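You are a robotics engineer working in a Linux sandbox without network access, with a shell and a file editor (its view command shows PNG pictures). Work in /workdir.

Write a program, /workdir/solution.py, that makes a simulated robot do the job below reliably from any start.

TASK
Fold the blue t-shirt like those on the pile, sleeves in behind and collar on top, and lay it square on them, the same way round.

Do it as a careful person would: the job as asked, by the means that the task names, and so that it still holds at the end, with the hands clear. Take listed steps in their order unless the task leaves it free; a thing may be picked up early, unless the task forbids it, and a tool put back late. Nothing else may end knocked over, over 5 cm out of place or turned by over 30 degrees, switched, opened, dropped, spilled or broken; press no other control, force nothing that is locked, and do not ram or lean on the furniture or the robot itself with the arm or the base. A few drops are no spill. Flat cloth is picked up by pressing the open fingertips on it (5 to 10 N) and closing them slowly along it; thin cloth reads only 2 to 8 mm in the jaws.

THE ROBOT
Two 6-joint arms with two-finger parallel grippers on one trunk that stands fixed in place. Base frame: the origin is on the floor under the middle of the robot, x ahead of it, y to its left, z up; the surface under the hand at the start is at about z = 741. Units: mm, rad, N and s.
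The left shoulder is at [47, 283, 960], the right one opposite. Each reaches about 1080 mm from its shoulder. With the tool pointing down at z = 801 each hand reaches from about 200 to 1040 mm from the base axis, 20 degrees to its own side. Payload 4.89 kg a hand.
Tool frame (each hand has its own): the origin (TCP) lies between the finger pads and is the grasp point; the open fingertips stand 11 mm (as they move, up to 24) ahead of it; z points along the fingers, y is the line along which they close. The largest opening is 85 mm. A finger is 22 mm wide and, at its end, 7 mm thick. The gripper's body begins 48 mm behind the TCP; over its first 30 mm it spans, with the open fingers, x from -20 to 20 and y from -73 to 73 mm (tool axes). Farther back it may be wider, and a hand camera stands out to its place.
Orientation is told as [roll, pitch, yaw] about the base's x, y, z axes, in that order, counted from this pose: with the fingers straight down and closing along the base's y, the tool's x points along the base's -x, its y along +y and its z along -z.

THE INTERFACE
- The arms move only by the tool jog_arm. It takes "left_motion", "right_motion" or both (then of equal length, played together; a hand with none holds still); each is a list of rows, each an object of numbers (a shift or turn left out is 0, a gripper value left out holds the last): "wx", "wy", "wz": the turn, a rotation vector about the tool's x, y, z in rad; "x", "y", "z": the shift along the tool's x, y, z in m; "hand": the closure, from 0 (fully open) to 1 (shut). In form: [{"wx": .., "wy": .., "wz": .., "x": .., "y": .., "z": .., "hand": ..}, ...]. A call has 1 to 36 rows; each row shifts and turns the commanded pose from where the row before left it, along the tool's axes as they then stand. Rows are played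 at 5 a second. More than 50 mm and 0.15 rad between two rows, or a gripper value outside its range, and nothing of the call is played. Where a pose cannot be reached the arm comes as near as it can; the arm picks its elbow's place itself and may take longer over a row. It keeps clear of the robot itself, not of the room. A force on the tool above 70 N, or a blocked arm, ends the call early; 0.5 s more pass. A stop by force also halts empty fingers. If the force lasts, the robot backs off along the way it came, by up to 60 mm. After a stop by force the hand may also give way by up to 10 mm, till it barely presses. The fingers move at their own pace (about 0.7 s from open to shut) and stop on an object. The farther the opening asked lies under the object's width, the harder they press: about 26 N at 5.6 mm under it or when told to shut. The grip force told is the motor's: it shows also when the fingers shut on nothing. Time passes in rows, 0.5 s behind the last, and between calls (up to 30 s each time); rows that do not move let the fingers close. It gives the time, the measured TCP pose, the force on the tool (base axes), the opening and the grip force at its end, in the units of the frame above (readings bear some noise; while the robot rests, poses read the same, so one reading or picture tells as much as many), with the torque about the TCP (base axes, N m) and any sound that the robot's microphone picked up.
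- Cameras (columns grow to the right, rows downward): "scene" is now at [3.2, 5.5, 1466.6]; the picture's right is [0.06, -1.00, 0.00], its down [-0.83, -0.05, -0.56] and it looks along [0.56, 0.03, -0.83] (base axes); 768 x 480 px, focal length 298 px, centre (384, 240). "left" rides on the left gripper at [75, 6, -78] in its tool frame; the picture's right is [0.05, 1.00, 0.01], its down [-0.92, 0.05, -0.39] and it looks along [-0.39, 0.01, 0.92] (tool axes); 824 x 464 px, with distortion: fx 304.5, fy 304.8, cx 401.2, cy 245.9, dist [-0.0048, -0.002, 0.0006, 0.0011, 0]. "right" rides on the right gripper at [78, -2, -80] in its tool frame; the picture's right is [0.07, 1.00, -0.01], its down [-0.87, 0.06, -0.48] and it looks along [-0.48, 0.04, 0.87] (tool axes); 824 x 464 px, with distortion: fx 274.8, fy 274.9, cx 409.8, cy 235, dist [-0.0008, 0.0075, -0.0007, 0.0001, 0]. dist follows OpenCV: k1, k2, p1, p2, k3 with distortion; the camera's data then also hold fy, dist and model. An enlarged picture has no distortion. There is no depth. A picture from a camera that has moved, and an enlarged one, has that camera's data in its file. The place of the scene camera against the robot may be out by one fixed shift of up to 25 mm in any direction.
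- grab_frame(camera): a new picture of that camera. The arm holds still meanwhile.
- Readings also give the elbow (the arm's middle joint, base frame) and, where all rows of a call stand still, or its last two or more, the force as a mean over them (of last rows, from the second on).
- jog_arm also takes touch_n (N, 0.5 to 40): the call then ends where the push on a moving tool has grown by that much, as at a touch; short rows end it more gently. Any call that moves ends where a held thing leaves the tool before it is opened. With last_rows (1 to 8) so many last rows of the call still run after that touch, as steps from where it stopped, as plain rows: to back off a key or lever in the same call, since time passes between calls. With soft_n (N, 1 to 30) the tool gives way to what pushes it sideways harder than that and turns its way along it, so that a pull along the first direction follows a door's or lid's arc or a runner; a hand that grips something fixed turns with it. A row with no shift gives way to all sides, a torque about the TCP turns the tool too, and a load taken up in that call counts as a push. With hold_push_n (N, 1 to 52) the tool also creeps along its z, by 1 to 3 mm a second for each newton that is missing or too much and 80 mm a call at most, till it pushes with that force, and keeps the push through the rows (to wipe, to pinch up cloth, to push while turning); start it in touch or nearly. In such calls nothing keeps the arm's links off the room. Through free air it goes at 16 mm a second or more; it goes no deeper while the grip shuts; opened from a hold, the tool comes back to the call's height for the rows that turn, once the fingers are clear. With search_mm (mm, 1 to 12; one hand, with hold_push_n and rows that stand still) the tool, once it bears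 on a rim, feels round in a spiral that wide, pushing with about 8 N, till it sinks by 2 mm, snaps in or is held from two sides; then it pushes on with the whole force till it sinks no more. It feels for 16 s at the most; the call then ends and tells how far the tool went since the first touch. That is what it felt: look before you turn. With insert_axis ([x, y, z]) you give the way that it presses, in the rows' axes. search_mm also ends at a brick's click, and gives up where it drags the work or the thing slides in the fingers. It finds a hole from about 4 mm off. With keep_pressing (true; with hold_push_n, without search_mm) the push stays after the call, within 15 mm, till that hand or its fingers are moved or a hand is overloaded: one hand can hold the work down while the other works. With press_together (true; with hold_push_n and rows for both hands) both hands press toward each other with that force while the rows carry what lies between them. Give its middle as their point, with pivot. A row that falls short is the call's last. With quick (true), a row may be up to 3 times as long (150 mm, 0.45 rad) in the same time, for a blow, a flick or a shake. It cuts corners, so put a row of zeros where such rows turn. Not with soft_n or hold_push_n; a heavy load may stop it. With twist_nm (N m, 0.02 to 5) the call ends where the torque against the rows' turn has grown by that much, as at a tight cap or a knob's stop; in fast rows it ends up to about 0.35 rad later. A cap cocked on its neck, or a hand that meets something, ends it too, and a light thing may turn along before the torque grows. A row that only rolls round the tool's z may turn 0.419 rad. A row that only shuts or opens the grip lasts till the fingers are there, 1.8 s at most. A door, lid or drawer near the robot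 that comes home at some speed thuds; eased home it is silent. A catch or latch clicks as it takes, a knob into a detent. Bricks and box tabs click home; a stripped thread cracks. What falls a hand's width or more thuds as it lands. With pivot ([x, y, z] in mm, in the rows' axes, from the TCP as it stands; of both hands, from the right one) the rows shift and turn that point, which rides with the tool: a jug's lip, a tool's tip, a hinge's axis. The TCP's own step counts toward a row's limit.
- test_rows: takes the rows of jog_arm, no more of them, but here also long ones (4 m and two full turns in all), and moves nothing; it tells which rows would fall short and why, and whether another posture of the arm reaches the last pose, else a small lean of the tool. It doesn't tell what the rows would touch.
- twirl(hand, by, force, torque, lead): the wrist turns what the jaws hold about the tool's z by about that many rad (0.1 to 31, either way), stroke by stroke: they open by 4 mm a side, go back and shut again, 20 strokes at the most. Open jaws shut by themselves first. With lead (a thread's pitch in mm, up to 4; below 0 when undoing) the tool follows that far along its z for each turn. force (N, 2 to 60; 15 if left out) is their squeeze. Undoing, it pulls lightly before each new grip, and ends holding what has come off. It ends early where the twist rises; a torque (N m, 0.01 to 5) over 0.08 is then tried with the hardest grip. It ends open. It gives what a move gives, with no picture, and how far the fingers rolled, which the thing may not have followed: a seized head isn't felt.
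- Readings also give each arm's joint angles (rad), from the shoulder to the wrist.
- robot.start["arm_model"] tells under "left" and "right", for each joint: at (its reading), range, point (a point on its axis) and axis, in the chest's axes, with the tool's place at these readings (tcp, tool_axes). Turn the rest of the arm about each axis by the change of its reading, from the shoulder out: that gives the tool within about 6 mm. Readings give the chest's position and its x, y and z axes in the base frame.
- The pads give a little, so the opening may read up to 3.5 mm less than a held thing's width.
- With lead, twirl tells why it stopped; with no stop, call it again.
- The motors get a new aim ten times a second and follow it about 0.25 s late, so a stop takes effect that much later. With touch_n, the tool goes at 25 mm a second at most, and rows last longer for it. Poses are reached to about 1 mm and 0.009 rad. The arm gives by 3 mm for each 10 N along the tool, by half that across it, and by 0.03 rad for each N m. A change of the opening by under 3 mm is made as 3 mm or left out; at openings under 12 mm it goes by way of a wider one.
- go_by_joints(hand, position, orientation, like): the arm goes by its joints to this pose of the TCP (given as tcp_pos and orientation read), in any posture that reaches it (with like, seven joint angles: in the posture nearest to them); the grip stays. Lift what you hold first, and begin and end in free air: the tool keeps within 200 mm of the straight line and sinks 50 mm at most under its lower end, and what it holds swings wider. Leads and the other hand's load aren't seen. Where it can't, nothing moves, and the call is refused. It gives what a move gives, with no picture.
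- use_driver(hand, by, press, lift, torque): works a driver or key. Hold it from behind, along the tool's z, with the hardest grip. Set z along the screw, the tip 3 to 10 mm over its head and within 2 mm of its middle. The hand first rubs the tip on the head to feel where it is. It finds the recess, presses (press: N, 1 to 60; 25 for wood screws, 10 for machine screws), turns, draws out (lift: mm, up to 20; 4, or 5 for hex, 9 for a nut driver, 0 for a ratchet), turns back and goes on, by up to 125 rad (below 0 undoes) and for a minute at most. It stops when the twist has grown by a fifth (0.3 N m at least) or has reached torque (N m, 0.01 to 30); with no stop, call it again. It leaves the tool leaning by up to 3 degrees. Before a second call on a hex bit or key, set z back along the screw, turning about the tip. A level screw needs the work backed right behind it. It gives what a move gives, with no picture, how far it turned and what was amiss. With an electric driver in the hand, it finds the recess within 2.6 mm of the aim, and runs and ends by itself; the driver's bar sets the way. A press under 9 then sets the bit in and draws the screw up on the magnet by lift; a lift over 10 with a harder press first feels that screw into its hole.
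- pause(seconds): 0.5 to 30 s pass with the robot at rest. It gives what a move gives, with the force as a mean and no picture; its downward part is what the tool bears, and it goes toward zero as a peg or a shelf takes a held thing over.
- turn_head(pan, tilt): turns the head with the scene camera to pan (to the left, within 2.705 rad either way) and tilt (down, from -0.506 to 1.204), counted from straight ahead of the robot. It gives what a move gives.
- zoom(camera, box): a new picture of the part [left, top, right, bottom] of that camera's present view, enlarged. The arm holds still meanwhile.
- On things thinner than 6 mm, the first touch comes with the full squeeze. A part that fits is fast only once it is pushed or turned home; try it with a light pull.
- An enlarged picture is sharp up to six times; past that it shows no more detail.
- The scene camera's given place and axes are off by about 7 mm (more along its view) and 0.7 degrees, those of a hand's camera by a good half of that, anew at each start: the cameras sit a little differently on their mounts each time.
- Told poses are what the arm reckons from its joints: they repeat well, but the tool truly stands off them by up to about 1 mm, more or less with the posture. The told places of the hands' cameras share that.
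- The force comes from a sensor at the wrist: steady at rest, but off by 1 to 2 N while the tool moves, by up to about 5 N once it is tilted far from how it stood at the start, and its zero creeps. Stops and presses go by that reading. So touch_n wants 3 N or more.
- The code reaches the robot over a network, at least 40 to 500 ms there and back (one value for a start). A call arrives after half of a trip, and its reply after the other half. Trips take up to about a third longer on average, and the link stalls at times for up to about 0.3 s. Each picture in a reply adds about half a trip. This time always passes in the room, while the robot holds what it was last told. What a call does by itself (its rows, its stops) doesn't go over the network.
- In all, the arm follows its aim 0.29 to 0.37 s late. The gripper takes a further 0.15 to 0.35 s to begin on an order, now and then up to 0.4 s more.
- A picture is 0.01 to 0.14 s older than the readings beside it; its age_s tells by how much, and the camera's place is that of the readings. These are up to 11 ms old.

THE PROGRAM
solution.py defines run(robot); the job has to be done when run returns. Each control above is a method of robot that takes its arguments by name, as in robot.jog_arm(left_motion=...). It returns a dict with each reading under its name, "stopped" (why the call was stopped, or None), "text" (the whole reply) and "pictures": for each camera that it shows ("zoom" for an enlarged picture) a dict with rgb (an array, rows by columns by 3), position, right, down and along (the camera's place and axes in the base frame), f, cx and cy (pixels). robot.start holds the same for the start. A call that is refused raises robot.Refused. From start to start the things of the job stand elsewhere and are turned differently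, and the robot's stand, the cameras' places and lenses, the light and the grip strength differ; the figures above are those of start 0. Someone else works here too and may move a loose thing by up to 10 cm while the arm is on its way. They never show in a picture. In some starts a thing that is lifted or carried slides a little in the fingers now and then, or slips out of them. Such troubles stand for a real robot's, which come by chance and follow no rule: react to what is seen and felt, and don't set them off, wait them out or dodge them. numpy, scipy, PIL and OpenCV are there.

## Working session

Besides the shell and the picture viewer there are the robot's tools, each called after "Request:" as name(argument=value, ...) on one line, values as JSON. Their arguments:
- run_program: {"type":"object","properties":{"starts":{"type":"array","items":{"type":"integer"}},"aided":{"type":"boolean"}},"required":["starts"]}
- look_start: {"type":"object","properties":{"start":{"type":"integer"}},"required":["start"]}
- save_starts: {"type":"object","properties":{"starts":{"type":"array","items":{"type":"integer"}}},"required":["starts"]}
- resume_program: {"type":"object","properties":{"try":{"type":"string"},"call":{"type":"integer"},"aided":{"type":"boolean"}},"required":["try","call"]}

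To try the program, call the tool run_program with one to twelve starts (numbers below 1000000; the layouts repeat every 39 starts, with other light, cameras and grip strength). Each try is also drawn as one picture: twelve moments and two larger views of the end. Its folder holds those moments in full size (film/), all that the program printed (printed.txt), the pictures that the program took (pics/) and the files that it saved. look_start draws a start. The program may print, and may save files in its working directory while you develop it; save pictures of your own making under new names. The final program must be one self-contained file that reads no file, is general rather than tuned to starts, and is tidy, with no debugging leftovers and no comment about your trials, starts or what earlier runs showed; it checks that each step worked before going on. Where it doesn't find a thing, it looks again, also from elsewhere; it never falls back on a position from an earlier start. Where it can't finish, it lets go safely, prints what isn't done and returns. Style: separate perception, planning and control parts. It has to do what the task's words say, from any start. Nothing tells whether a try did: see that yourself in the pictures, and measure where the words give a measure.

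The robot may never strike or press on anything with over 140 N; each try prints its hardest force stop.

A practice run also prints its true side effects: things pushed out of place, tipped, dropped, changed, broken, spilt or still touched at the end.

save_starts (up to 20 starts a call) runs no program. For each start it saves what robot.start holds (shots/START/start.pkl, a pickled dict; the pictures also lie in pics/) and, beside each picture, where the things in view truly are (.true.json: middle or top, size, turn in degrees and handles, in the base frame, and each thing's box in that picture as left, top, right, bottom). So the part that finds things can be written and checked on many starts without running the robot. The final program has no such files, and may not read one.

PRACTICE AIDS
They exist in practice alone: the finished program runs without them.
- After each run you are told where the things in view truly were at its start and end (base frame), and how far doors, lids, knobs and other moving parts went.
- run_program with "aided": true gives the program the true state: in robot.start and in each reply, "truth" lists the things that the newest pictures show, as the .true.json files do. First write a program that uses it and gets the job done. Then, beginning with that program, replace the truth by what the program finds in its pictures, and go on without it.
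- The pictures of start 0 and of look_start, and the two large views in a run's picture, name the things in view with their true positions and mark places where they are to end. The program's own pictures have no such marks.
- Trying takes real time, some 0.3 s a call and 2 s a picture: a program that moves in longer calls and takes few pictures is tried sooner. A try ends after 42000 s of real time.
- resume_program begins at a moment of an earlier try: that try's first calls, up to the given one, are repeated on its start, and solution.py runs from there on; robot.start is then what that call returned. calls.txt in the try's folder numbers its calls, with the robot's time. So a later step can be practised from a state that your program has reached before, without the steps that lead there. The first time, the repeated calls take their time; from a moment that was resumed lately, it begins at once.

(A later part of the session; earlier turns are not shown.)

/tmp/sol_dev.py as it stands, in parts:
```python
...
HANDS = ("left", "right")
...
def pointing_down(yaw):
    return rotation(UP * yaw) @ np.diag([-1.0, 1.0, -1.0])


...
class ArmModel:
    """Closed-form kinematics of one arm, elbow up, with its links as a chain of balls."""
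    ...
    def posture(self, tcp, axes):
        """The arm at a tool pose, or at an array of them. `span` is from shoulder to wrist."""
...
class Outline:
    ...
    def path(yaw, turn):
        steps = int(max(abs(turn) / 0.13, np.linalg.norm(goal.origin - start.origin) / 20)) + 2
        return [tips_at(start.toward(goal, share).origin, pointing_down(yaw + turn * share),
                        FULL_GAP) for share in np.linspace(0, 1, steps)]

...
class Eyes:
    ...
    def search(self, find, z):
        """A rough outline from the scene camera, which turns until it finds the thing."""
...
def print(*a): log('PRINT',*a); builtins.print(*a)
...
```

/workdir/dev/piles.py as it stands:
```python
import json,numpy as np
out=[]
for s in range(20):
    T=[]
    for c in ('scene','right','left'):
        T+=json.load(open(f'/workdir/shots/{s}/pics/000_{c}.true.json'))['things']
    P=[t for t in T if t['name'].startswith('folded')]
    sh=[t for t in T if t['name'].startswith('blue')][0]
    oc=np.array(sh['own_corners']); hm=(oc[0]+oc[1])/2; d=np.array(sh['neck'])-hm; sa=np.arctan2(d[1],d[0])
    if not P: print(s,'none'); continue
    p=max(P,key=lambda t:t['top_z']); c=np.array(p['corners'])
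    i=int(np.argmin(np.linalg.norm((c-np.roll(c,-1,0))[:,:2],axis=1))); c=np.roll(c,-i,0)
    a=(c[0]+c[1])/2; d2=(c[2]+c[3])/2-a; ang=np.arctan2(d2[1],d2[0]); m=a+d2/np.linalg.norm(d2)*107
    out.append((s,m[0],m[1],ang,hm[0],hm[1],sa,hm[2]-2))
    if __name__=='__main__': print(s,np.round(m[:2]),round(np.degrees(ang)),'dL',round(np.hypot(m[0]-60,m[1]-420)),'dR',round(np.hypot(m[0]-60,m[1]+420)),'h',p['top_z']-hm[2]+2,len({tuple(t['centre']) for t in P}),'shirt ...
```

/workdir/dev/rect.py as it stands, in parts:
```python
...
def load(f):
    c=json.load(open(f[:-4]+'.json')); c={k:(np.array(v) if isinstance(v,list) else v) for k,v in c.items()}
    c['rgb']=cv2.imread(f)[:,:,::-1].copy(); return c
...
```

Request:
run_program(starts=[0,1,2,3], aided=true)

```text
start 0: the program ran to its end; ended at 107 s after 501 calls; force stops 0; side effects: none; picture: runs/019_start0/film.png
truly, at the start (base frame, mm): blue t-shirt middle [554.0, -31.0, 743.0], its own corners (two of the hem, then the upper outer ends) [[394.0, -268.0, 743.0], [279.0, 45.0, 743.0], [574.0, 245.0, 744.0], [749.0, -229.0, 744.0]], the middle of its top edge [744.0, 39.0, 742.0], 100% lying open; folded t-shirt middle [416.0, -385.0, 771.0]; folded t-shirt middle [420.0, -377.0, 751.0]
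truly, at the end (base frame, mm): blue t-shirt middle [554.0, -31.0, 743.0], its own corners (two of the hem, then the upper outer ends) [[394.0, -268.0, 743.0], [279.0, 45.0, 743.0], [574.0, 245.0, 744.0], [749.0, -229.0, 744.0]], the middle of its top edge [744.0, 39.0, 742.0], 100% lying open; folded t-shirt middle [416.0, -385.0, 771.0]; folded t-shirt middle [420.0, -377.0, 751.0]
right hand would fall short: row 1 (row 1: the arm would meet the robot's body; short by 4.0 mm and 0.0 rad; no clear posture reaches the last pose from here; it does with the tool turned by [-0.262, 0.035, -0.052] rad about the base axes)
every row is in reach
every row is in reach
every row is in reach
every row is in reach
every row is in reach

start 1: the program ran to its end; ended at 96 s after 501 calls; force stops 0; side effects: none; picture: runs/019_start1/film.png
truly, at the start (base frame, mm): blue t-shirt middle [513.0, -63.0, 752.0], its own corners (two of the hem, then the upper outer ends) [[298.0, -252.0, 751.0], [266.0, 80.0, 752.0], [603.0, 199.0, 752.0], [651.0, -303.0, 752.0]], the middle of its top edge [715.0, -44.0, 751.0], 100% lying open; folded t-shirt middle [501.0, -539.0, 779.0]; folded t-shirt middle [509.0, -537.0, 759.0]
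truly, at the end (base frame, mm): blue t-shirt middle [513.0, -63.0, 752.0], its own corners (two of the hem, then the upper outer ends) [[298.0, -252.0, 751.0], [266.0, 80.0, 752.0], [603.0, 199.0, 752.0], [651.0, -303.0, 752.0]], the middle of its top edge [715.0, -44.0, 751.0], 100% lying open; folded t-shirt middle [501.0, -539.0, 779.0]; folded t-shirt middle [509.0, -537.0, 759.0]
every row is in reach
every row is in reach
every row is in reach
every row is in reach
every row is in reach
every row is in reach

start 2: the program ran to its end; ended at 43 s after 501 calls; force stops 0; side effects: none; picture: runs/019_start2/film.png
truly, at the start (base frame, mm): blue t-shirt middle [643.0, 46.0, 752.0], its own corners (two of the hem, then the upper outer ends) [[398.0, -100.0, 751.0], [427.0, 231.0, 751.0], [780.0, 287.0, 752.0], [735.0, -215.0, 751.0]], the middle of its top edge [845.0, 28.0, 751.0], 100% lying open; folded t-shirt middle [556.0, -375.0, 779.0]; folded t-shirt middle [565.0, -376.0, 759.0]
truly, at the end (base frame, mm): blue t-shirt middle [643.0, 46.0, 752.0], its own corners (two of the hem, then the upper outer ends) [[398.0, -100.0, 751.0], [427.0, 231.0, 751.0], [780.0, 287.0, 752.0], [735.0, -215.0, 751.0]], the middle of its top edge [845.0, 28.0, 751.0], 100% lying open; folded t-shirt middle [556.0, -375.0, 779.0]
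every row is in reach
every row is in reach
every row is in reach
every row is in reach
left hand would fall short: row 1 (row 1: the arm would meet the robot's body; short by 77.0 mm and 0.367 rad; no clear posture reaches the last pose from here)
right hand would fall short: row 1 (row 1: the arm would meet the robot's body; short by 12.0 mm and 0.035 rad; no clear posture reaches the last pose from here; it does with the tool turned by [-0.105, 0.192, 0.14] rad about the base axes)

start 3: the program ran to its end; ended at 28 s after 501 calls; force stops 0; side effects: none; picture: runs/019_start3/film.png
truly, at the start (base frame, mm): blue t-shirt middle [597.0, -29.0, 742.0], its own corners (two of the hem, then the upper outer ends) [[412.0, -241.0, 746.0], [336.0, 82.0, 742.0], [652.0, 240.0, 743.0], [762.0, -250.0, 743.0]], the middle of its top edge [795.0, 15.0, 741.0], 100% lying open; folded t-shirt middle [543.0, -314.0, 769.0]; folded t-shirt middle [548.0, -308.0, 749.0]
truly, at the end (base frame, mm): blue t-shirt middle [597.0, -29.0, 742.0], its own corners (two of the hem, then the upper outer ends) [[412.0, -241.0, 746.0], [336.0, 82.0, 742.0], [652.0, 240.0, 743.0], [762.0, -250.0, 743.0]], the middle of its top edge [795.0, 15.0, 741.0], 100% lying open; folded t-shirt middle [543.0, -314.0, 769.0]; folded t-shirt middle [548.0, -308.0, 749.0]
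every row is in reach
every row is in reach
every row is in reach
every row is in reach
every row is in reach
every row is in reach
```

```bash
cd /workdir && cat > dev/body.py <<'EOF'
import sys,pickle,glob,re,collections
sys.path.insert(0,'/tmp'); from core import *
R=[]
for f in sorted(glob.glob('runs/019_*/probe.pkl')):
    out,st=pickle.load(open(f,'rb')); M={h:ArmModel(st,h) for h in HANDS}
    for h,tcp,ax,t in out:
        p=M[h].posture(tcp,ax); m=re.search(r'row 1: (.*?); short by ([\d.]+) mm and ([\d.]+)',t)
        B=(p.balls-st['chest position'])*[1,1 if h=='left' else -1,1]
        R.append((h,tcp,ax,B,p.radii,p.span,m and m.group(1),m and float(m.group(2))))
print(collections.Counter((r[0],r[6]) for r in R)); print(M['left'].base,M['left'].offset)
pickle.dump(R,open('/tmp/body.pkl','wb'))
im=np.full((800,1600,3),255,np.uint8)
for r in R:
    c={None:(0,160,0),"the arm would meet the robot's body":(0,0,255)}.get(r[6],(255,0,0)); e=r[3][12]; k=0 if r[0]=='left' else 800
    cv2.circle(im,(int(k+100+e[1]),int(450-e[0])),3,c,-1)
for k in (0,800): cv2.line(im,(k+100,0),(k+100,800),0); cv2.line(im,(k,450),(k+800,450),0)
cv2.imwrite('/tmp/b.png',im)
EOF
python3 dev/body.py
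```

```text
Counter({('left', None): 937, ('right', None): 936, ('left', "the arm would meet the robot's body"): 53, ('right', "the arm would meet the robot's body"): 42, ('left', 'the arm would meet the other arm'): 18, ('right', 'the arm would meet the other arm'): 14})
[ 60.  420.  959.8] -134.00448
```

View /tmp/b.png

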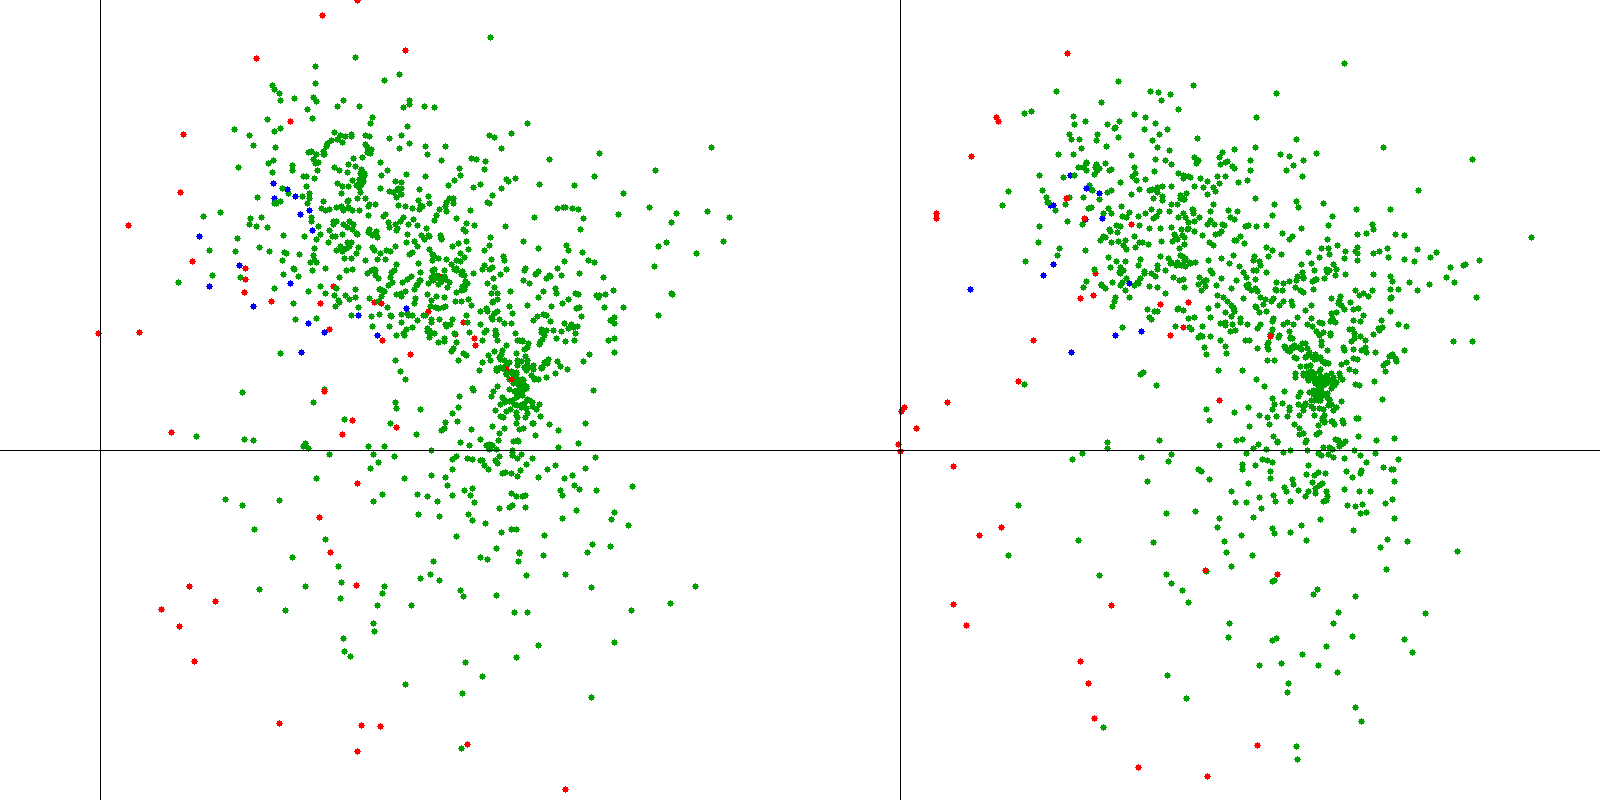

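```bash
cd /workdir && cat > dev/body2.py <<'EOF'
import sys,pickle
sys.path.insert(0,'/tmp'); from core import *
R=pickle.load(open('/tmp/body.pkl','rb'))
# groups: shoulder0-2 upper3-9 elbow10-12 fore13-19 w1 20-22 w2 23-25 body 26-29 palm 30-32 cam33
def d(B,r,a,b): return (np.linalg.norm(B[a][:,None]-B[b][None],axis=-1)-r[a][:,None]-r[b]).min()
def feat(B,r):
    neck=(np.hypot(B[:,0]+50,B[:,1])-r)
    return [d(B,r,slice(0,10),slice(19,34)),d(B,r,slice(13,19),slice(25,34)),neck.min(),neck.argmin(),B[neck.argmin(),2]]
F=np.array([feat(r[3],r[4]) for r in R]); bad=np.array([r[6] is not None and 'body' in r[6] for r in R]); ok=np.array([r[6] is None for r in R])
print('ok pct',np.percentile(F[ok],[0,.2,.5,1,2,5],axis=0).round())
for i in np.nonzero(bad)[0][:95]:
    r=R[i]; fl=r[3][25]; print(r[0][0],r[1].round(),r[2][:,2].round(1),'span',round(r[5]),'short',r[7],F[i].round(),'fl',round(np.hypot(fl[0]-60,fl[1]-420)))
out,st=pickle.load(open('runs/019_start0/probe.pkl','rb')); m=ArmModel(st,'right')
ax=Rotation.from_euler('xyz',[0.787, 0.003, -0.885]).as_matrix()@pointing_down(0); p=m.posture(np.array([369.5, -459.8, 938.3]),ax)
print(p.span,np.round(feat((p.balls-st['chest position'])*[1,-1,1],p.radii)))
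EOF
python3 dev/body2.py
```

```text
ok pct [[ -6.  47.  12.   0. -65.]
 [  7.  54.  31.   0.   0.]
 [ 10.  56.  54.   0.   0.]
 [ 20.  59.  69.   1.   0.]
 [ 32.  64.  87.   2.   0.]
 [ 52.  74. 110.   2.   0.]]
r [ 234. -231.  975.] [ 0.3  0.3 -0.9] span 220 short 4.0 [-10. 123. 183.   6.  68.] fl 156
l [218. 311. 954.] [ 0.4  0.1 -0.9] span 177 short 15.0 [-16. 126. 221.   2.   0.] fl 157
l [199. 527. 878.] [ 0.6 -0.3 -0.8] span 171 short 160.0 [-83. 123. 348.  16. 202.] fl 174
r [ 240. -422.  989.] [ 0.4  0.2 -0.9] span 300 short 90.0 [  1. 104. 267.  16. 179.] fl 102
l [257. 424. 941.] [ 0.5 -0.1 -0.8] span 237 short 122.0 [-43. 108. 202.  15.  78.] fl 75
l [191. 250. 767.] [-0.4  0.6 -0.7] span 299 short 39.0 [126. 125. 195.  10. 402.] fl 391
l [196. 150. 767.] [ 0.2  0.1 -1. ] span 183 short 41.0 [ 56.  98. 180.  26.  61.] fl 310
r [ 254. -404.  919.] [ 0.1 -0.1 -1. ] span 190 short 24.0 [-23. 127.  53.  10. 202.] fl 178
l [194. 312. 945.] [-0.  -0.1 -1. ] span 230 short 19.0 [-21. 126. 148.   7. 102.] fl 160
r [ 269. -559.  952.] [ 0.1 -0.3 -1. ] span 196 short 13.0 [ 28. 122.  20.  11. 245.] fl 191
r [211. 177. 790.] [ 0.1 -0.1 -1. ] span 533 short 27.0 [276. 119.  89.  10. 347.] fl 642
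l [272. -13. 777.] [ 0.8 -0.1 -0.6] span 317 short 18.0 [180.  66.  59.  10. 305.] fl 412
l [201. 368. 918.] [ 0.5 -0.6 -0.7] span 201 short 132.0 [-22.   6. 338.  20. 187.] fl 89
r [ 308. -468.  880.] [ 0.7  0.1 -0.7] span 171 short 113.0 [-54. 105. 295.  17.  86.] fl 104
r [ 181. -459.  972.] [ 0.4 -0.2 -0.9] span 226 short 164.0 [-18. 112.  -7.  12. -11.] fl 22
l [234. 479. 881.] [ 0.4 -0.  -0.9] span 196 short 144.0 [-70. 113. 284.  16.  61.] fl 105
l [266. 447. 965.] [ 0.5 -0.4 -0.8] span 251 short 69.0 [-45. 115. 256.  12. 163.] fl 150
l [226. 352. 934.] [-0.  0. -1.] span 218 short 15.0 [-17. 127. 142.  10. 208.] fl 181
r [ 254. -539.  973.] [ 0.2 -0.1 -1. ] span 232 short 48.0 [  6. 125.   1.  12. 202.] fl 177
r [ 280. -504.  819.] [ 0.3  0.5 -0.8] span 179 short 40.0 [ -5. 120. 272.  12. 413.] fl 265
r [ 189. -424.  958.] [-0.   0.7 -0.7] span 260 short 90.0 [-20. 116. 105.  12. 299.] fl 209
r [ 221. -454.  989.] [ 0.3  0.2 -0.9] span 304 short 83.0 [  6. 105. 301.  16. 179.] fl 117
r [ 182. -425.  893.] [-0.1  0.2 -1. ] span 194 short 99.0 [-67. 119.  31.  12.  88.] fl 147
l [209. 381. 922.] [-0.4 -0.3 -0.9] span 252 short 13.0 [  8. 126.  80.  10. 340.] fl 246
r [ 254. -258.  943.] [-0.3  0.7 -0.7] span 257 short 7.0 [ 23. 122. 117.  10. 368.] fl 258
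l [ 218. -233.  786.] [ 0.5 -0.5 -0.8] span 449 short 30.0 [262.  82.  53.  10. 309.] fl 542
r [ 233. -514.  992.] [ 0.5 -0.1 -0.8] span 288 short 148.0 [ -9. 107. 295.  20. 273.] fl 76
l [188.  21. 795.] [-0.3  0.1 -1. ] span 366 short 18.0 [200. 116. 181.  10. 408.] fl 470
l [180. 391. 996.] [ 0.   0.2 -1. ] span 264 short 15.0 [ 18. 117.  85.  10. 108.] fl 143
l [209. 522. 988.] [ 0.5 -0.1 -0.9] span 302 short 129.0 [  0.  91. 369.   0.   0.] fl 127
r [ 260. -303.  981.] [ 0.5  0.3 -0.8] span 229 short 78.0 [-35. 114. -45.  10. -13.] fl 86
l [205. 559. 929.] [ 0.8 -0.1 -0.6] span 197 short 165.0 [-72. 116. 369.   0.   0.] fl 164
l [216. 319. 917.] [ 0.   0.1 -1. ] span 198 short 24.0 [-16. 127. 209.   6. 114.] fl 188
r [ 313. -485.  929.] [ 0.3 -0.  -0.9] span 180 short 34.0 [-19. 121.  -2.  11. 209.] fl 179
l [ 219. -162.  762.] [ 0.   0.7 -0.7] span 689 short 48.0 [279. 106.  44.  10. 239.] fl 772
l [204. 118. 764.] [-0.2  0.1 -1. ] span 262 short 18.0 [124. 110. 199.  10. 416.] fl 377
l [341. 420. 858.] [ 0.2 -0.5 -0.8] span 179 short 3.0 [  5. 118. 172.  10. 382.] fl 251
l [211. 227. 796.] [ 0.3  0.4 -0.9] span 172 short 13.0 [ 44. 108. 178.  26.  64.] fl 294
r [ 193. -317.  859.] [-0.5  0.1 -0.9] span 208 short 20.0 [-11. 127. 172.  10. 381.] fl 259
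r [204.  34. 780.] [-0.  -0.1 -1. ] span 380 short 31.0 [210. 110. 156.  10. 395.] fl 492
l [222. 452. 943.] [-0.  0. -1.] span 222 short 63.0 [-14. 127. -18.  10. 180.] fl 170
l [271. 287. 931.] [-0.  -0.8 -0.6] span 225 short 32.0 [-15. 122.  85.  10. 344.] fl 228
l [191. -72. 783.] [ 0.1 -0.2 -1. ] span 334 short 50.0 [182.  94. 135.  23.  28.] fl 450
l [184. 355. 889.] [-0.1 -0.2 -1. ] span 191 short 74.0 [-74. 122. -39.   9.  65.] fl 144
r [196.  60. 809.] [ 0.3 -0.  -1. ] span 374 short 24.0 [208. 108.  99.  23.  70.] fl 486
l [249. 480. 875.] [ 0.1 -0.6 -0.8] span 226 short 17.0 [-15. 126. 203.  12. 390.] fl 269
l [ 184. -157.  789.] [ 0.  -0.4 -0.9] span 386 short 41.0 [220.  88. 119.  10. 368.] fl 497
r [ 223. -369.  865.] [ 0.2  0.2 -1. ] span 184 short 108.0 [-78. 115.  27.  12. -70.] fl 110
r [199. 216. 787.] [-0.1  0.7 -0.7] span 398 short 26.0 [236.  65. 125.  10. 309.] fl 490
l [187. 556. 854.] [ 0.3 -0.5 -0.8] span 210 short 88.0 [-23. 126. 262.  12. 399.] fl 268
l [271. 445. 876.] [ 0.  -0.7 -0.7] span 232 short 5.0 [-10. 125. 243.  12. 405.] fl 280
l [222. 384. 941.] [ 0.1 -0.6 -0.8] span 239 short 77.0 [-46. 121.  36.  12. 240.] fl 182
r [191.  37. 804.] [ 0.2  0.7 -0.7] span 207 short 12.0 [ 90.  54. 148.  10. 343.] fl 308
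r [ 294. -326.  936.] [ 0.6  0.3 -0.7] span 205 short 94.0 [-44. 107. -14.  12. -31.] fl 88
r [ 227. -229.  938.] [ 0.5  0.3 -0.8] span 177 short 61.0 [-35. 122. 141.   7. -47.] fl 131
l [203. 266. 811.] [-0.2  0.6 -0.8] span 255 short 7.0 [ 90. 123. 224.  10. 424.] fl 349
r [ 267. -564.  961.] [ 0.7  0.3 -0.6] span 250 short 68.0 [-13. 120. 237.  12. 341.] fl 231
l [204. 301. 912.] [ 0.5 -0.4 -0.7] span 173 short 152.0 [-75. 104. -54.  10. -91.] fl 26
l [270. 601. 986.] [ 0.5  0.3 -0.8] span 262 short 151.0 [ -9. 113. 347.  20. 244.] fl 133
l [191. 429. 920.] [-0.2 -0.7 -0.6] span 251 short 75.0 [ -0. 123. 189.  12. 384.] fl 262
l [195. 368. 933.] [ 0.4 -0.5 -0.8] span 233 short 125.0 [ -9.  28. 312.  20. 219.] fl 80
r [186. 119. 761.] [ 0.4  0.4 -0.8] span 349 short 83.0 [200.  81.  77.  22. -43.] fl 454
l [201. -66. 796.] [-0.1  0.1 -1. ] span 415 short 24.0 [230. 113. 152.  10. 393.] fl 523
l [ 182. -126.  826.] [ 0.5 -0.3 -0.8] span 363 short 15.0 [208.  91.  55.  22.  19.] fl 471
l [181. 123. 822.] [ 0.7  0.1 -0.7] span 190 short 26.0 [63. 90. 77. 26. 57.] fl 317
r [ 263. -288.  968.] [ 0.5  0.3 -0.8] span 234 short 66.0 [-46. 114. -30.   9.  -7.] fl 103
l [189. 511. 909.] [ 0.  -0.1 -1. ] span 203 short 93.0 [-43. 126. 110.  12. 181.] fl 171
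r [ 192. -369.  910.] [ 0.5  0.4 -0.7] span 205 short 145.0 [-26.  12. 325.  20. 189.] fl 55
r [ 200. -553.  914.] [ 0.8 -0.  -0.6] span 181 short 181.0 [-78.  84. 369.   0.   0.] fl 143
r [ 183. -321.  863.] [-0.3  0.4 -0.8] span 173 short 71.0 [-67. 126.  42.  10. 301.] fl 201
r [ 211. -272.  963.] [ 0.   0.3 -0.9] span 248 short 35.0 [-11. 124.  89.  10. 147.] fl 155
l [211.  69. 791.] [-0.1 -0.1 -1. ] span 266 short 3.0 [128. 105. 207.  10. 419.] fl 379
l [199. 530. 951.] [-0.2  0.4 -0.9] span 192 short 66.0 [ -4. 124. -25.  10. 208.] fl 179
l [189.  69. 793.] [-0.1 -0.  -1. ] span 273 short 22.0 [133. 108. 192.  30. -93.] fl 384
r [ 268. -497.  909.] [ 0.5 -0.2 -0.8] span 189 short 149.0 [-76. 113. 215.  15.  10.] fl 92
l [239. 463. 852.] [ 0.2 -0.6 -0.8] span 182 short 72.0 [-63. 126. 187.  12. 377.] fl 236
l [216.  62. 781.] [ 0.6 -0.1 -0.8] span 226 short 47.0 [101.  80.  85.  26.  25.] fl 345
r [ 346. -377.  971.] [ 0.6  0.4 -0.7] span 223 short 39.0 [-20. 115.  11.  12. 126.] fl 149
l [227. 199. 945.] [ 0.4 -0.6 -0.7] span 209 short 75.0 [-27. 107. -15.  10. -23.] fl 106
r [ 206. -286.  806.] [ 0.  -0.8 -0.7] span 253 short 14.0 [ 97. 106. 206.  10. 419.] fl 350
r [ 274. -481.  963.] [ 0.5  0.5 -0.7] span 257 short 52.0 [-19. 122. 146.  12. 310.] fl 217
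r [223. -39. 817.] [ 0.5 -0.4 -0.7] span 371 short 4.0 [203. 103.  71.  22.  61.] fl 481
r [ 368. -309.  965.] [ 0.5  0.4 -0.8] span 175 short 14.0 [ 19. 117.  30.  10. 222.] fl 183
l [184. 227. 963.] [-0.2 -0.5 -0.9] span 250 short 44.0 [-10. 122. 157.   7. 145.] fl 180
r [231. -60. 800.] [ 0.2 -0.6 -0.8] span 428 short 4.0 [237. 114. 138.  10. 384.] fl 524
l [ 231. -196.  767.] [ 0.   0.4 -0.9] span 617 short 12.0 [279. 125.  65.  10. 301.] fl 721
r [ 188. -456.  952.] [-0.1 -0.6 -0.8] span 185 short 19.0 [ -8.  84. 205.   6. 112.] fl 186
l [196. 464. 975.] [ 0.3  0.2 -0.9] span 249 short 149.0 [-20. 114. 104.  12.  10.] fl 54
r [ 196. -462.  988.] [ 0.5  0.6 -0.6] span 270 short 107.0 [-21. 104. 282.  12. 282.] fl 192
l [194. 311. 882.] [-0.3 -0.7 -0.6] span 182 short 94.0 [-54. 125. 115.  10. 352.] fl 211
l [187. 656. 948.] [ 0.4  0.6 -0.7] span 205 short 276.0 [-48. 110. 343.  20. 179.] fl 102
l [224. -34. 760.] [ 0.6 -0.1 -0.8] span 316 short 66.0 [175.  82.  64.  26.  -1.] fl 424
r [ 228. -540.  928.] [ 0.2 -0.3 -0.9] span 203 short 152.0 [-47. 122. 227.  12. -43.] fl 124
r [ 191. -468.  879.] [-0.   0.3 -1. ] span 180 short 79.0 [-51. 126.  46.  12. 204.] fl 177
l [182. 312. 794.] [-0.   0.6 -0.8] span 182 short 38.0 [ 52. 117. 224.  22.  65.] fl 291
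211.26229483049252 [ -1. 120. 103.  12. 329.]
```

```bash
cd /workdir && cat dev/stage.py; python3 dev/stage.py 017; python3 dev/res.py 017 | cut -c1-260; cat dev/plantest.py
```

```text
import sys,glob,re,numpy as np
print('per stage: neck v/hem v/fold v, collar-end width, fold u..collar u, mid z/top')
for d in sorted(glob.glob('/workdir/runs/%s_start*'%sys.argv[1]),key=lambda d:int(d.split('start')[1])):
    L=[l for l in open(d+'/log.txt').read().splitlines() if l.startswith('TRUTH')]
    i=[k for k,l in enumerate(L) if l.startswith('TRUTH stage')]
    if not i: continue
    o=[]
    for l in L[i[0]-1:i[-1]+1]:
        m=re.match(r'TRUTH \w+ own (.*) neck (.*) corners (.*) mid (.*) top (.*)',l); own,neck,c,mid,top=[np.array(eval(x)) for x in m.groups()]; c=c[np.argsort(c[:,0])]
        if mid[2]>70: continue
        o.append('%d/%d/%d w%d %d..%d z%d/%d'%(neck[1],own[:2,1].mean(),c[:2,1].mean(),np.ptp(c[2:,1]),c[:2,0].mean(),c[2:,0].mean(),mid[2],top))
    print(d.split('start')[1],' | '.join(o))
per stage: neck v/hem v/fold v, collar-end width, fold u..collar u, mid z/top
4 -5/-7/0 w171 -101..96 z13/34 | -5/-7/0 w171 -101..96 z13/34 | -5/-8/-1 w169 -97..93 z12/39 | -6/-7/-3 w169 -97..92 z15/47 | -2/-3/-2 w167 -100..93 z15/42 | -3/-4/-2 w168 -100..94 z15/38 | -132/-131/-118 w168 -448..-255 z54/77
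6 -12/-3/-3 w165 -100..98 z11/33 | -12/-3/-3 w165 -100..98 z11/33 | -18/-7/-5 w159 -93..94 z11/38 | -19/-4/-8 w155 -93..91 z14/47 | -20/-5/-10 w157 -94..92 z14/40 | -20/-5/-10 w156 -95..93 z13/36 | -14/1/2 w157 -462..-273 z50/73
8 6/0/3 w170 -100..95 z12/38 | 6/0/3 w170 -100..95 z12/38 | 0/-5/0 w161 -95..98 z11/40 | -7/-2/-5 w164 -100..87 z19/46 | -8/-2/-5 w163 -99..88 z18/42 | -352/-347/-359 w162 85..273 z56/80
12 4/1/4 w155 -110..105 z12/33 | 4/1/4 w155 -110..105 z12/33 | 12/6/7 w156 -101..101 z12/42 | 14/9/10 w157 -105..96 z15/52 | 8/6/8 w158 -109..98 z15/46 | 8/6/8 w159 -109..99 z15/41 | 156/130/2 w108 289..436 z51/77
13 1/-5/0 w161 -104..100 z12/38 | 1/-5/0 w161 -104..100 z12/38 | 3/-2/0 w165 -98..95 z12/39 | 1/-3/-3 w165 -97..89 z15/44 | 6/0/-2 w164 -99..91 z16/44 | 6/0/-2 w164 -99..92 z15/40 | -98/-102/-86 w163 -459..-269 z54/79
14 -5/-2/4 w166 -98..96 z13/39 | -5/-2/4 w166 -98..96 z13/39 | 3/4/4 w166 -94..93 z12/42 | 2/4/11 w163 -95..90 z16/54 | 5/4/13 w165 -100..91 z16/50 | 5/4/13 w163 -101..93 z15/39 | 225/210/82 w108 268..401 z51/75
16 -7/-5/-1 w162 -100..100 z12/39 | -7/-5/-1 w162 -100..100 z12/39 | -6/-3/0 w164 -95..97 z12/39 | -3/-5/1 w161 -95..95 z17/45 | 0/-4/2 w164 -97..96 z18/44 | 1/-4/2 w164 -97..96 z17/42 | -88/-91/-77 w165 -455..-261 z53/78
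17 3/-3/4 w161 -99..100 z13/42 | 3/-3/4 w161 -99..100 z13/42 | -13/-6/-2 w139 -92..95 z13/42 | -11/2/-5 w146 -94..91 z14/44 | -7/2/-3 w153 -98..90 z16/44 | -7/2/-3 w154 -98..90 z16/43 | 31/32/-42 w137 269..436 z53/80
51 1/-5/1 w163 -104..104 z13/36 | 1/-5/1 w163 -104..104 z13/36 | -5/-8/0 w162 -97..99 z12/37 | 1/-5/-2 w167 -102..87 z16/43 | -3/-7/-2 w173 -106..88 z18/45 | -3/-7/-2 w171 -106..89 z17/42 | 431/397/341 w205 113..285 z51/76
53 8/5/5 w172 -101..103 z12/35 | 8/5/5 w172 -101..103 z12/35 | 8/7/7 w175 -96..98 z13/44 | 8/7/10 w173 -99..95 z15/52 | 13/9/11 w174 -103..96 z16/47 | 12/8/12 w173 -104..97 z15/40 | -117/-122/-129 w173 245..446 z52/77
55 6/-6/-1 w173 -104..100 z11/36 | 6/-6/-1 w173 -104..100 z11/36 | 11/1/4 w174 -96..94 z12/42 | 11/1/6 w171 -99..92 z17/53 | 10/0/5 w172 -103..95 z18/48 | 9/0/5 w172 -103..96 z18/41 | -76/-85/-70 w172 -462..-263 z51/74
56 -4/0/6 w159 -97..101 z13/37 | -4/0/6 w159 -97..101 z13/37 | 2/5/7 w158 -90..99 z13/41 | 2/4/8 w156 -96..96 z17/49 | 6/8/10 w154 -100..95 z18/46 | 5/7/10 w154 -100..96 z17/42 | 85/76/-6 w135 320..493 z52/77
4 {'PAT': 14, 'TILT_COST': 1.5} 2.5/1.9 2.5/2.8 5.6/3.1 C58.0/58.3 [[1,0.8,-0.4,-1],[-1,0.8,0,1]] | L217 W181 [1,-5] a1.4 o7 | L213 W189 [-1,-2] a1.4 o11 n3 top 35,34,38 EDGE 9
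6 {'PAT': 14, 'TILT_COST': 1.5} 2.3/2.9 2.9/2.3 6.8/7.2 C58.3/58.3 [[1,0.8,-0.5,1],[-1,0.65,0.1,-1]] | L209 W176 [-8,-5] a1.1 o8 | L202 W177 [-4,-10] a0.2 o11 n4 top 34,33,33,36 EDGE 11
8 {'PAT': 14, 'TILT_COST': 1.5} 2.1/2.4 2.4/2.4 6.3/3.5 C58.1/58.1 [[1,0.8,0.2,-1],[-1,0.8,0,-1]] | L220 W172 [-12,-2] a-0.2 o6 | L189 W183 [2,-10] a-0.9 o16 n3 top 38,38,42 EDGE 14 SHORT right 8.9 0.01  SHORT left 154.7 0.01  SHORT right 157.1 0.02 
12 {'PAT': 14, 'TILT_COST': 1.5} 1.5/2.1 0.0/2.1 1.5/2.4 3.6/2.7 C57.9/58.5 [[-1,0.8,0.5,1],[1,0.65,0.2,-1]] | L223 W172 [-3,-2] a1.0 o5 | L220 W176 [-3,4] a-0.7 o8 n3 top 35,33,41 EDGE 9
13 {'PAT': 14, 'TILT_COST': 1.5} 2.1/2.5 2.1/2.9 4.4/3.6 C58.0/58.3 [[1,0.8,-0.5,1],[-1,0.8,0,1]] | L218 W177 [-7,3] a0.1 o5 | L199 W173 [0,0] a2.1 o8 n3 top 37,38,40 EDGE 9
14 {'PAT': 14, 'TILT_COST': 1.5} 1.9/3.0 1.9/3.0 7.8/3.7 C58.5/58.1 [[-1,0.8,0.4,-1],[1,0.5,0.2,-1]] | L218 W178 [-3,3] a1.7 o6 | L214 W183 [-4,10] a-1.1 o11 n3 top 40,39,39 EDGE 13
16 {'PAT': 14, 'TILT_COST': 1.5} 1.9/1.9 4.6/1.9 6.1/4.6 C58.1/58.1 [[1,0.65,-0.7,-1],[-1,0.8,-0.3,-1]] | L214 W178 [-3,-4] a0.9 o5 | L209 W182 [-3,1] a-0.2 o9 n3 top 39,39,42 EDGE 6
17 {'PAT': 14, 'TILT_COST': 1.5} 2.9/3.2 2.9/2.9 6.5/5.9 C58.0/58.3 [[-1,0.65,0.7,1],[1,0.8,0.4,1]] | L213 W172 [3,-1] a2.6 o8 | L200 W165 [-9,-0] a3.7 o9 n3 top 42,42,43 EDGE 21
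51 {'PAT': 14, 'TILT_COST': 3} 3.3/2.2 1.9/3.3 5.2/6.3 C58.1/58.5 [[-1,0.8,0.5,1],[1,0.8,0.5,1]] | L219 W182 [7,-4] a2.9 o9 | L212 W185 [-14,-2] a-0.4 o15 n2 top 36,42 EDGE 15
53 {'PAT': 14, 'TILT_COST': 3} 2.1/2.1 2.3/2.1 5.2/3.1 C58.5/58.5 [[1,0.65,0.6,1],[-1,0.8,-0.4,-1]] | L217 W188 [-6,-5] a-0.1 o8 | L218 W192 [-4,7] a-1.0 o7 n3 top 36,35,40 EDGE 14
55 {'PAT': 14, 'TILT_COST': 3} 2.1/2.1 2.1/1.5 2.7/3.3 C58.5/57.9 [[1,0.65,-0.7,-1],[-1,0.8,-0.3,-1]] | L219 W178 [-8,-2] a-0.6 o9 | L219 W185 [-2,6] a-0.7 o8 n3 top 38,36,41 EDGE 9 MOVED 29
56 {'PAT': 14, 'TILT_COST': 3} 2.0/2.0 2.0/1.6 3.6/3.2 C58.4/58.4 [[-1,0.65,0.7,1],[1,0.8,0.4,1]] | L217 W178 [-7,0] a0.9 o7 | L216 W182 [-5,8] a0.4 o5 n3 top 38,37,42 EDGE 9
import sys,time,pickle; sys.path[:0]=['/tmp','/workdir/dev']
import core
from core import *
from piles import out
core.PAT=18
st=pickle.load(open('/workdir/shots/0/start.pkl','rb'))
class R: start=st
A=Arms(R); M=A.models
def room(p): l,r=(M[h].postures([[M[h].within_reach(q) for q in p[h]]]) for h in HANDS); return round(clearance(l.balls,r.balls,l.radii))
def mv(a,b):
    A.pose=lambda h:a[h]; n=max(A.rows_between(a[h],b[h]) for h in HANDS)+1
    return room(A.in_turn({h:M[h].way(a[h],b[h],n) for h in HANDS}))
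half=np.array([(0,0),(0,166),(270,166),(275,205),(346,252),(405,166),(445,52),(434,0)]); poly=np.vstack([half,half[::-1]*[1,-1]])
poly=np.vstack([np.linspace(a,b,60) for a,b in zip(poly,poly[1:])])
rest={h:rest_pose(h) for h in HANDS}
for s,x,y,a,hx,hy,sa,z in out:
    t=time.time(); F=Frame([hx,hy,z],sa); P=Frame([x,y,z+38],a); pl=CarryPlanner(M,Box(P,212,180),178,z)
    g,K=pl.plan(Frame(F.point(110,0),sa+np.pi),[F.point(u,v) for u in (150,220,290) for v in (-140,-70,0,70,140)]); t=time.time()-t
    O=Outline(np.array([F.point(*p) for p in poly])); fo=[]
    for side in (1,-1):
        ps=share_out(side_fold(O,F,side,180,0),M); pa={h:folding_path(p,.8,10) for h,p in ps.items()}
        pa={h:pa[h]+brushing_path(pa[h][-1],-ps[h].out,z+10) for h in pa}
        fo.append('%s %d/%d'%(list(ps)[0][0],room(pa),max(M[h].postures([pa[h]]).span.max() for h in pa)))
    sm={h:q.smoothing_path(P) for h,q in g.items()}
    print(s,round(np.degrees(a)),*[np.round(q[1:],2).tolist() for q in g.values()],np.round(K.origin[:2]),round(np.degrees(K.angle)),'carry',room({h:q.carrying_path(K,P,14) for h,q in g.items()}),'land',room({h:q.landing_path(P) for h,q in g.items()}),'pat',room(sm),'to',mv(rest,{h:q.hover(K) for h,q in g.items()}),'back',mv({h:p[-1] for h,p in sm.items()},rest),fo,'t %.1f'%t)
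```

View /tmp/m.png

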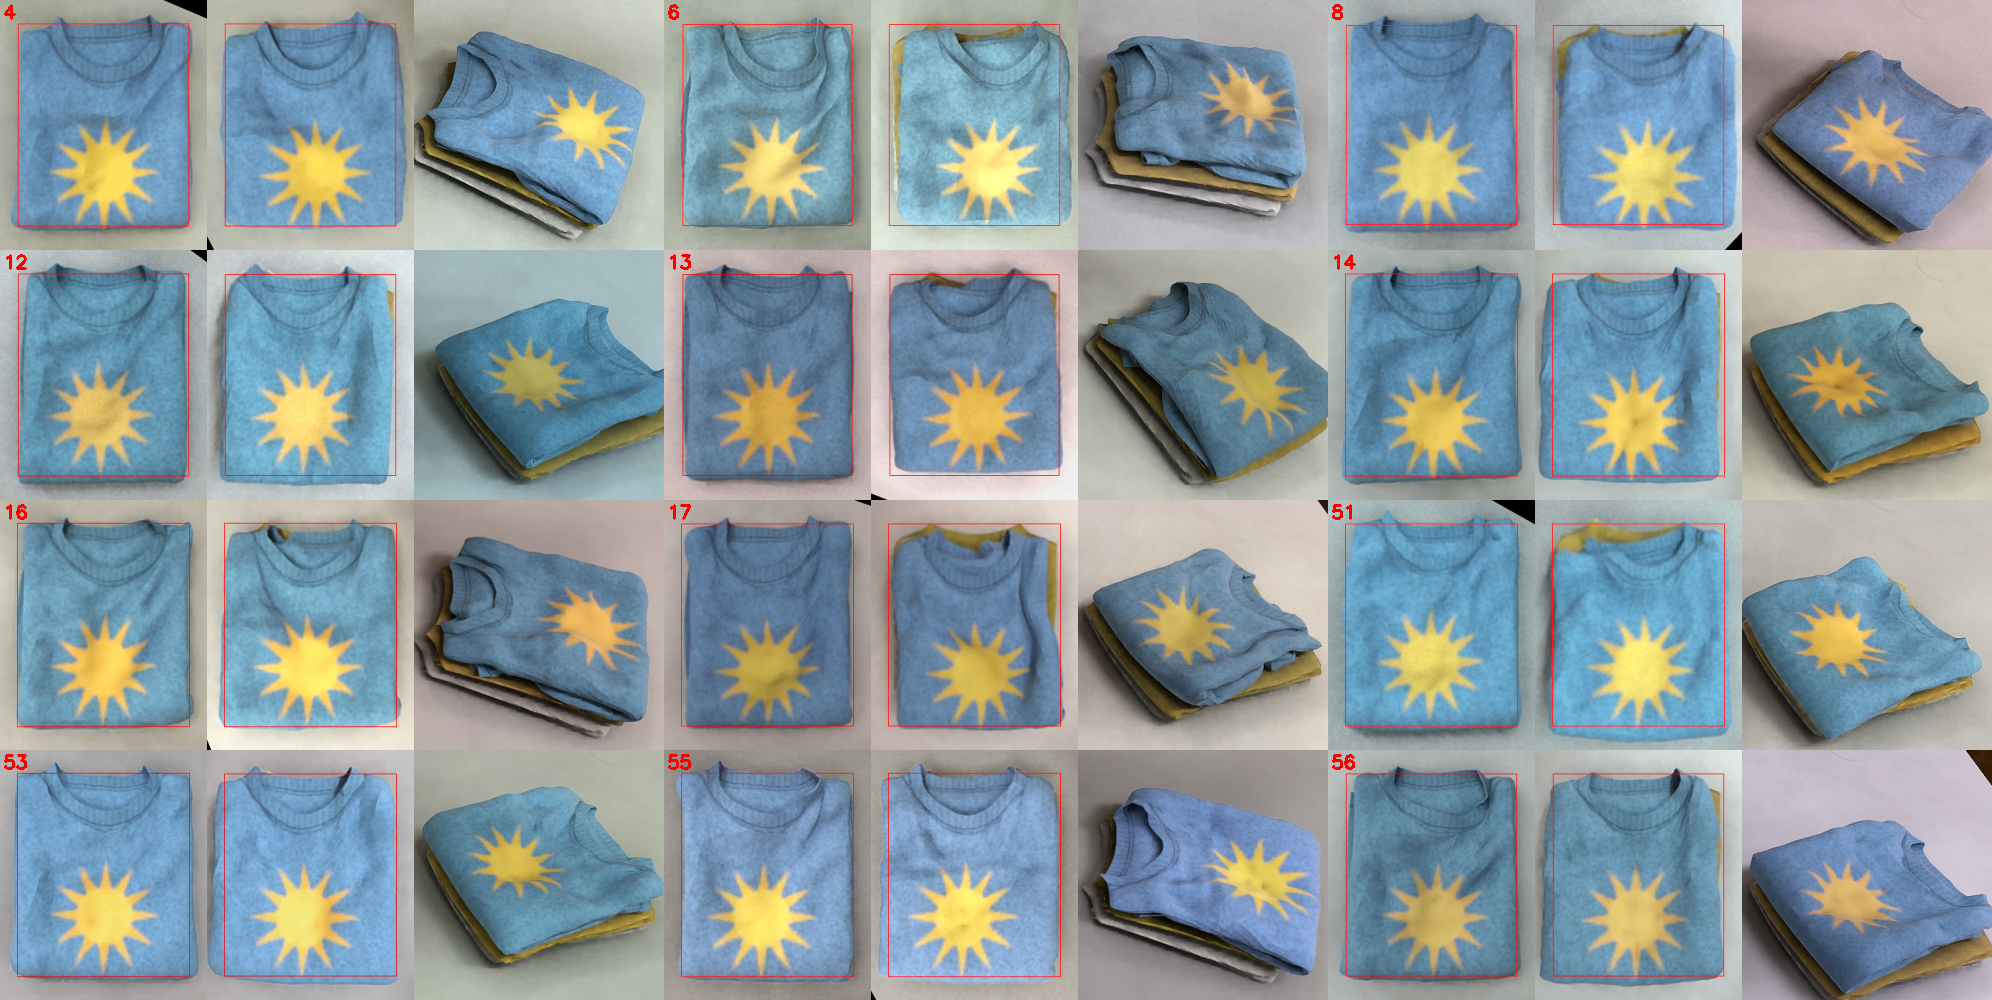

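```bash
cd /workdir && for d in runs/017_*; do echo $d $(grep FOUND $d/log.txt | cut -c1-75); grep -m1 "play2<carry_packet" $d/log.txt | cut -c30-; done; python3 - <<'EOF'
import json
t=json.load(open('/workdir/shots/17/pics/000_scene.true.json')) if __import__('os').path.exists('/workdir/shots/17/pics/000_scene.true.json') else None
print(t)
EOF
```

```text
runs/017_start12 FOUND table 731.7 731.0 pile box(529 -426 z768 a-66.1 L212 W179) cams [[-0.
ket t=191.4 rt=904 | l [536, -50, 758] F[5, -2, 7] gap 7.2 | r [652, -102, 759] F[-4, 2, 13] gap 7.5 None
runs/017_start13 FOUND table 735.2 735.0 pile box(399 -439 z774 a25.6 L211 W178) cams [[-6.0
ket t=136.6 rt=792 | l [650, -96, 761] F[0, -3, 2] gap 7.6 | r [716, -215, 762] F[-1, 1, 12] gap 8.7 None
runs/017_start14 FOUND table 740.7 741.0 pile box(528 -406 z777 a-70.1 L212 W181) cams [[3.0
ket t=146.8 rt=776 | l [492, -18, 767] F[3, -2, 8] gap 4.8 | r [612, -84, 768] F[-2, 2, 8] gap 8.5 None
runs/017_start16 FOUND table 730.4 730.0 pile box(412 -445 z766 a66.8 L213 W181) cams [[-4.0
ket t=125.8 rt=780 | l [409, -28, 758] F[1, -1, 9] gap 6.8 | r [533, -77, 757] F[-2, 0, 7] gap 7.2 None
runs/017_start17 FOUND table 747.4 747.0 pile box(533 -484 z784 a-68.7 L212 W180) cams [[0.0
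ket t=135.7 rt=766 | l [494, -142, 777] F[4, -1, 9] gap 8.5 | r [620, -155, 774] F[-3, -1, 9] gap 4.9 None
runs/017_start4 FOUND table 735.9 736.0 pile box(447 -367 z775 a59.5 L212 W180) cams [[1.0,
ket t=123.1 rt=735 | l [449, 59, 762] F[3, -4, 7] gap 6.8 | r [571, -9, 761] F[-1, 3, 11] gap 8.1 None
runs/017_start51 FOUND table 731.8 731.0 pile box(528 -422 z766 a-66.1 L213 W180) cams [[-2.
ket t=119.7 rt=593 | l [448, 16, 759] F[1, 0, 9] gap 6.3 | r [525, -99, 758] F[-2, 2, 7] gap 7.0 None
runs/017_start53 FOUND table 740.2 741.0 pile box(526 -405 z777 a-70.7 L213 W181) cams [[1.0
ket t=120.0 rt=685 | l [633, -30, 767] F[-1, -2, 7] gap 8.3 | r [497, -80, 766] F[0, -1, 6] gap 4.7 None
runs/017_start55 FOUND table 730.5 730.0 pile box(412 -446 z764 a67.1 L214 W181) cams [[-5.0
ket t=138.0 rt=778 | l [411, -28, 758] F[1, -2, 8] gap 8.1 | r [536, -78, 756] F[-3, 1, 7] gap 6.0 None
runs/017_start56 FOUND table 747.8 748.0 pile box(531 -484 z783 a-68.0 L212 W180) cams [[2.0
ket t=139.8 rt=804 | l [480, -81, 775] F[3, -4, 8] gap 6.4 | r [609, -97, 774] F[-3, -2, 12] gap 8.4 None
runs/017_start6 FOUND table 737.6 737.0 pile box(491 -350 z775 a77.9 L211 W178) cams [[0.0,
ket t=157.5 rt=886 | l [504, 54, 764] F[0, 0, 6] gap 4.9 | r [637, 24, 764] F[-2, 0, 10] gap 9.2 None
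runs/017_start8 FOUND table 741.7 741.0 pile box(459 -476 z780 a-50.3 L210 W179) cams [[-1.
ket t=133.5 rt=757 | l [697, -98, 769] F[-3, 1, 4] gap 6.3 | r [591, -180, 766] F[1, 3, 8] gap 8.8 None
{'time_s': 0.0, 'things': [{'name': 'blue t-shirt', 'centre': [633.0, -53.0, 750.0], 'corners': [[372.0, 63.0, 749.0], [439.0, -263.0, 749.0], [796.0, -277.0, 750.0], [694.0, 217.0, 750.0]], 'top_z': 755.0, 'own_corners': [[439.0, -263.0, 749.0], [372.0, 63.0, 749.0], [694.0, 217.0, 750.0], [796.0, -277.0, 750.0]], 'lies_open': 1.0, 'neck': [831.0, -12.0, 749.0], 'box': [218, 223, 411, 374]}, {'name': 'folded t-shirt', 'centre': [533.0, -489.0, 777.0], 'corners': [[426.0, -408.0, 777.0], [477.0, -606.0, 783.0], [651.0, -539.0, 785.0], [556.0, -359.0, 778.0]], 'top_z': 788.0, 'box': [426, 228, 505, 295]}, {'name': 'folded t-shirt', 'centre': [541.0, -493.0, 757.0], 'corners': [[438.0, -407.0, 759.0], [480.0, -605.0, 764.0], [656.0, -547.0, 765.0], [570.0, -364.0, 760.0]], 'top_z': 767.0, 'box': [425, 255, 505, 296]}]}
```

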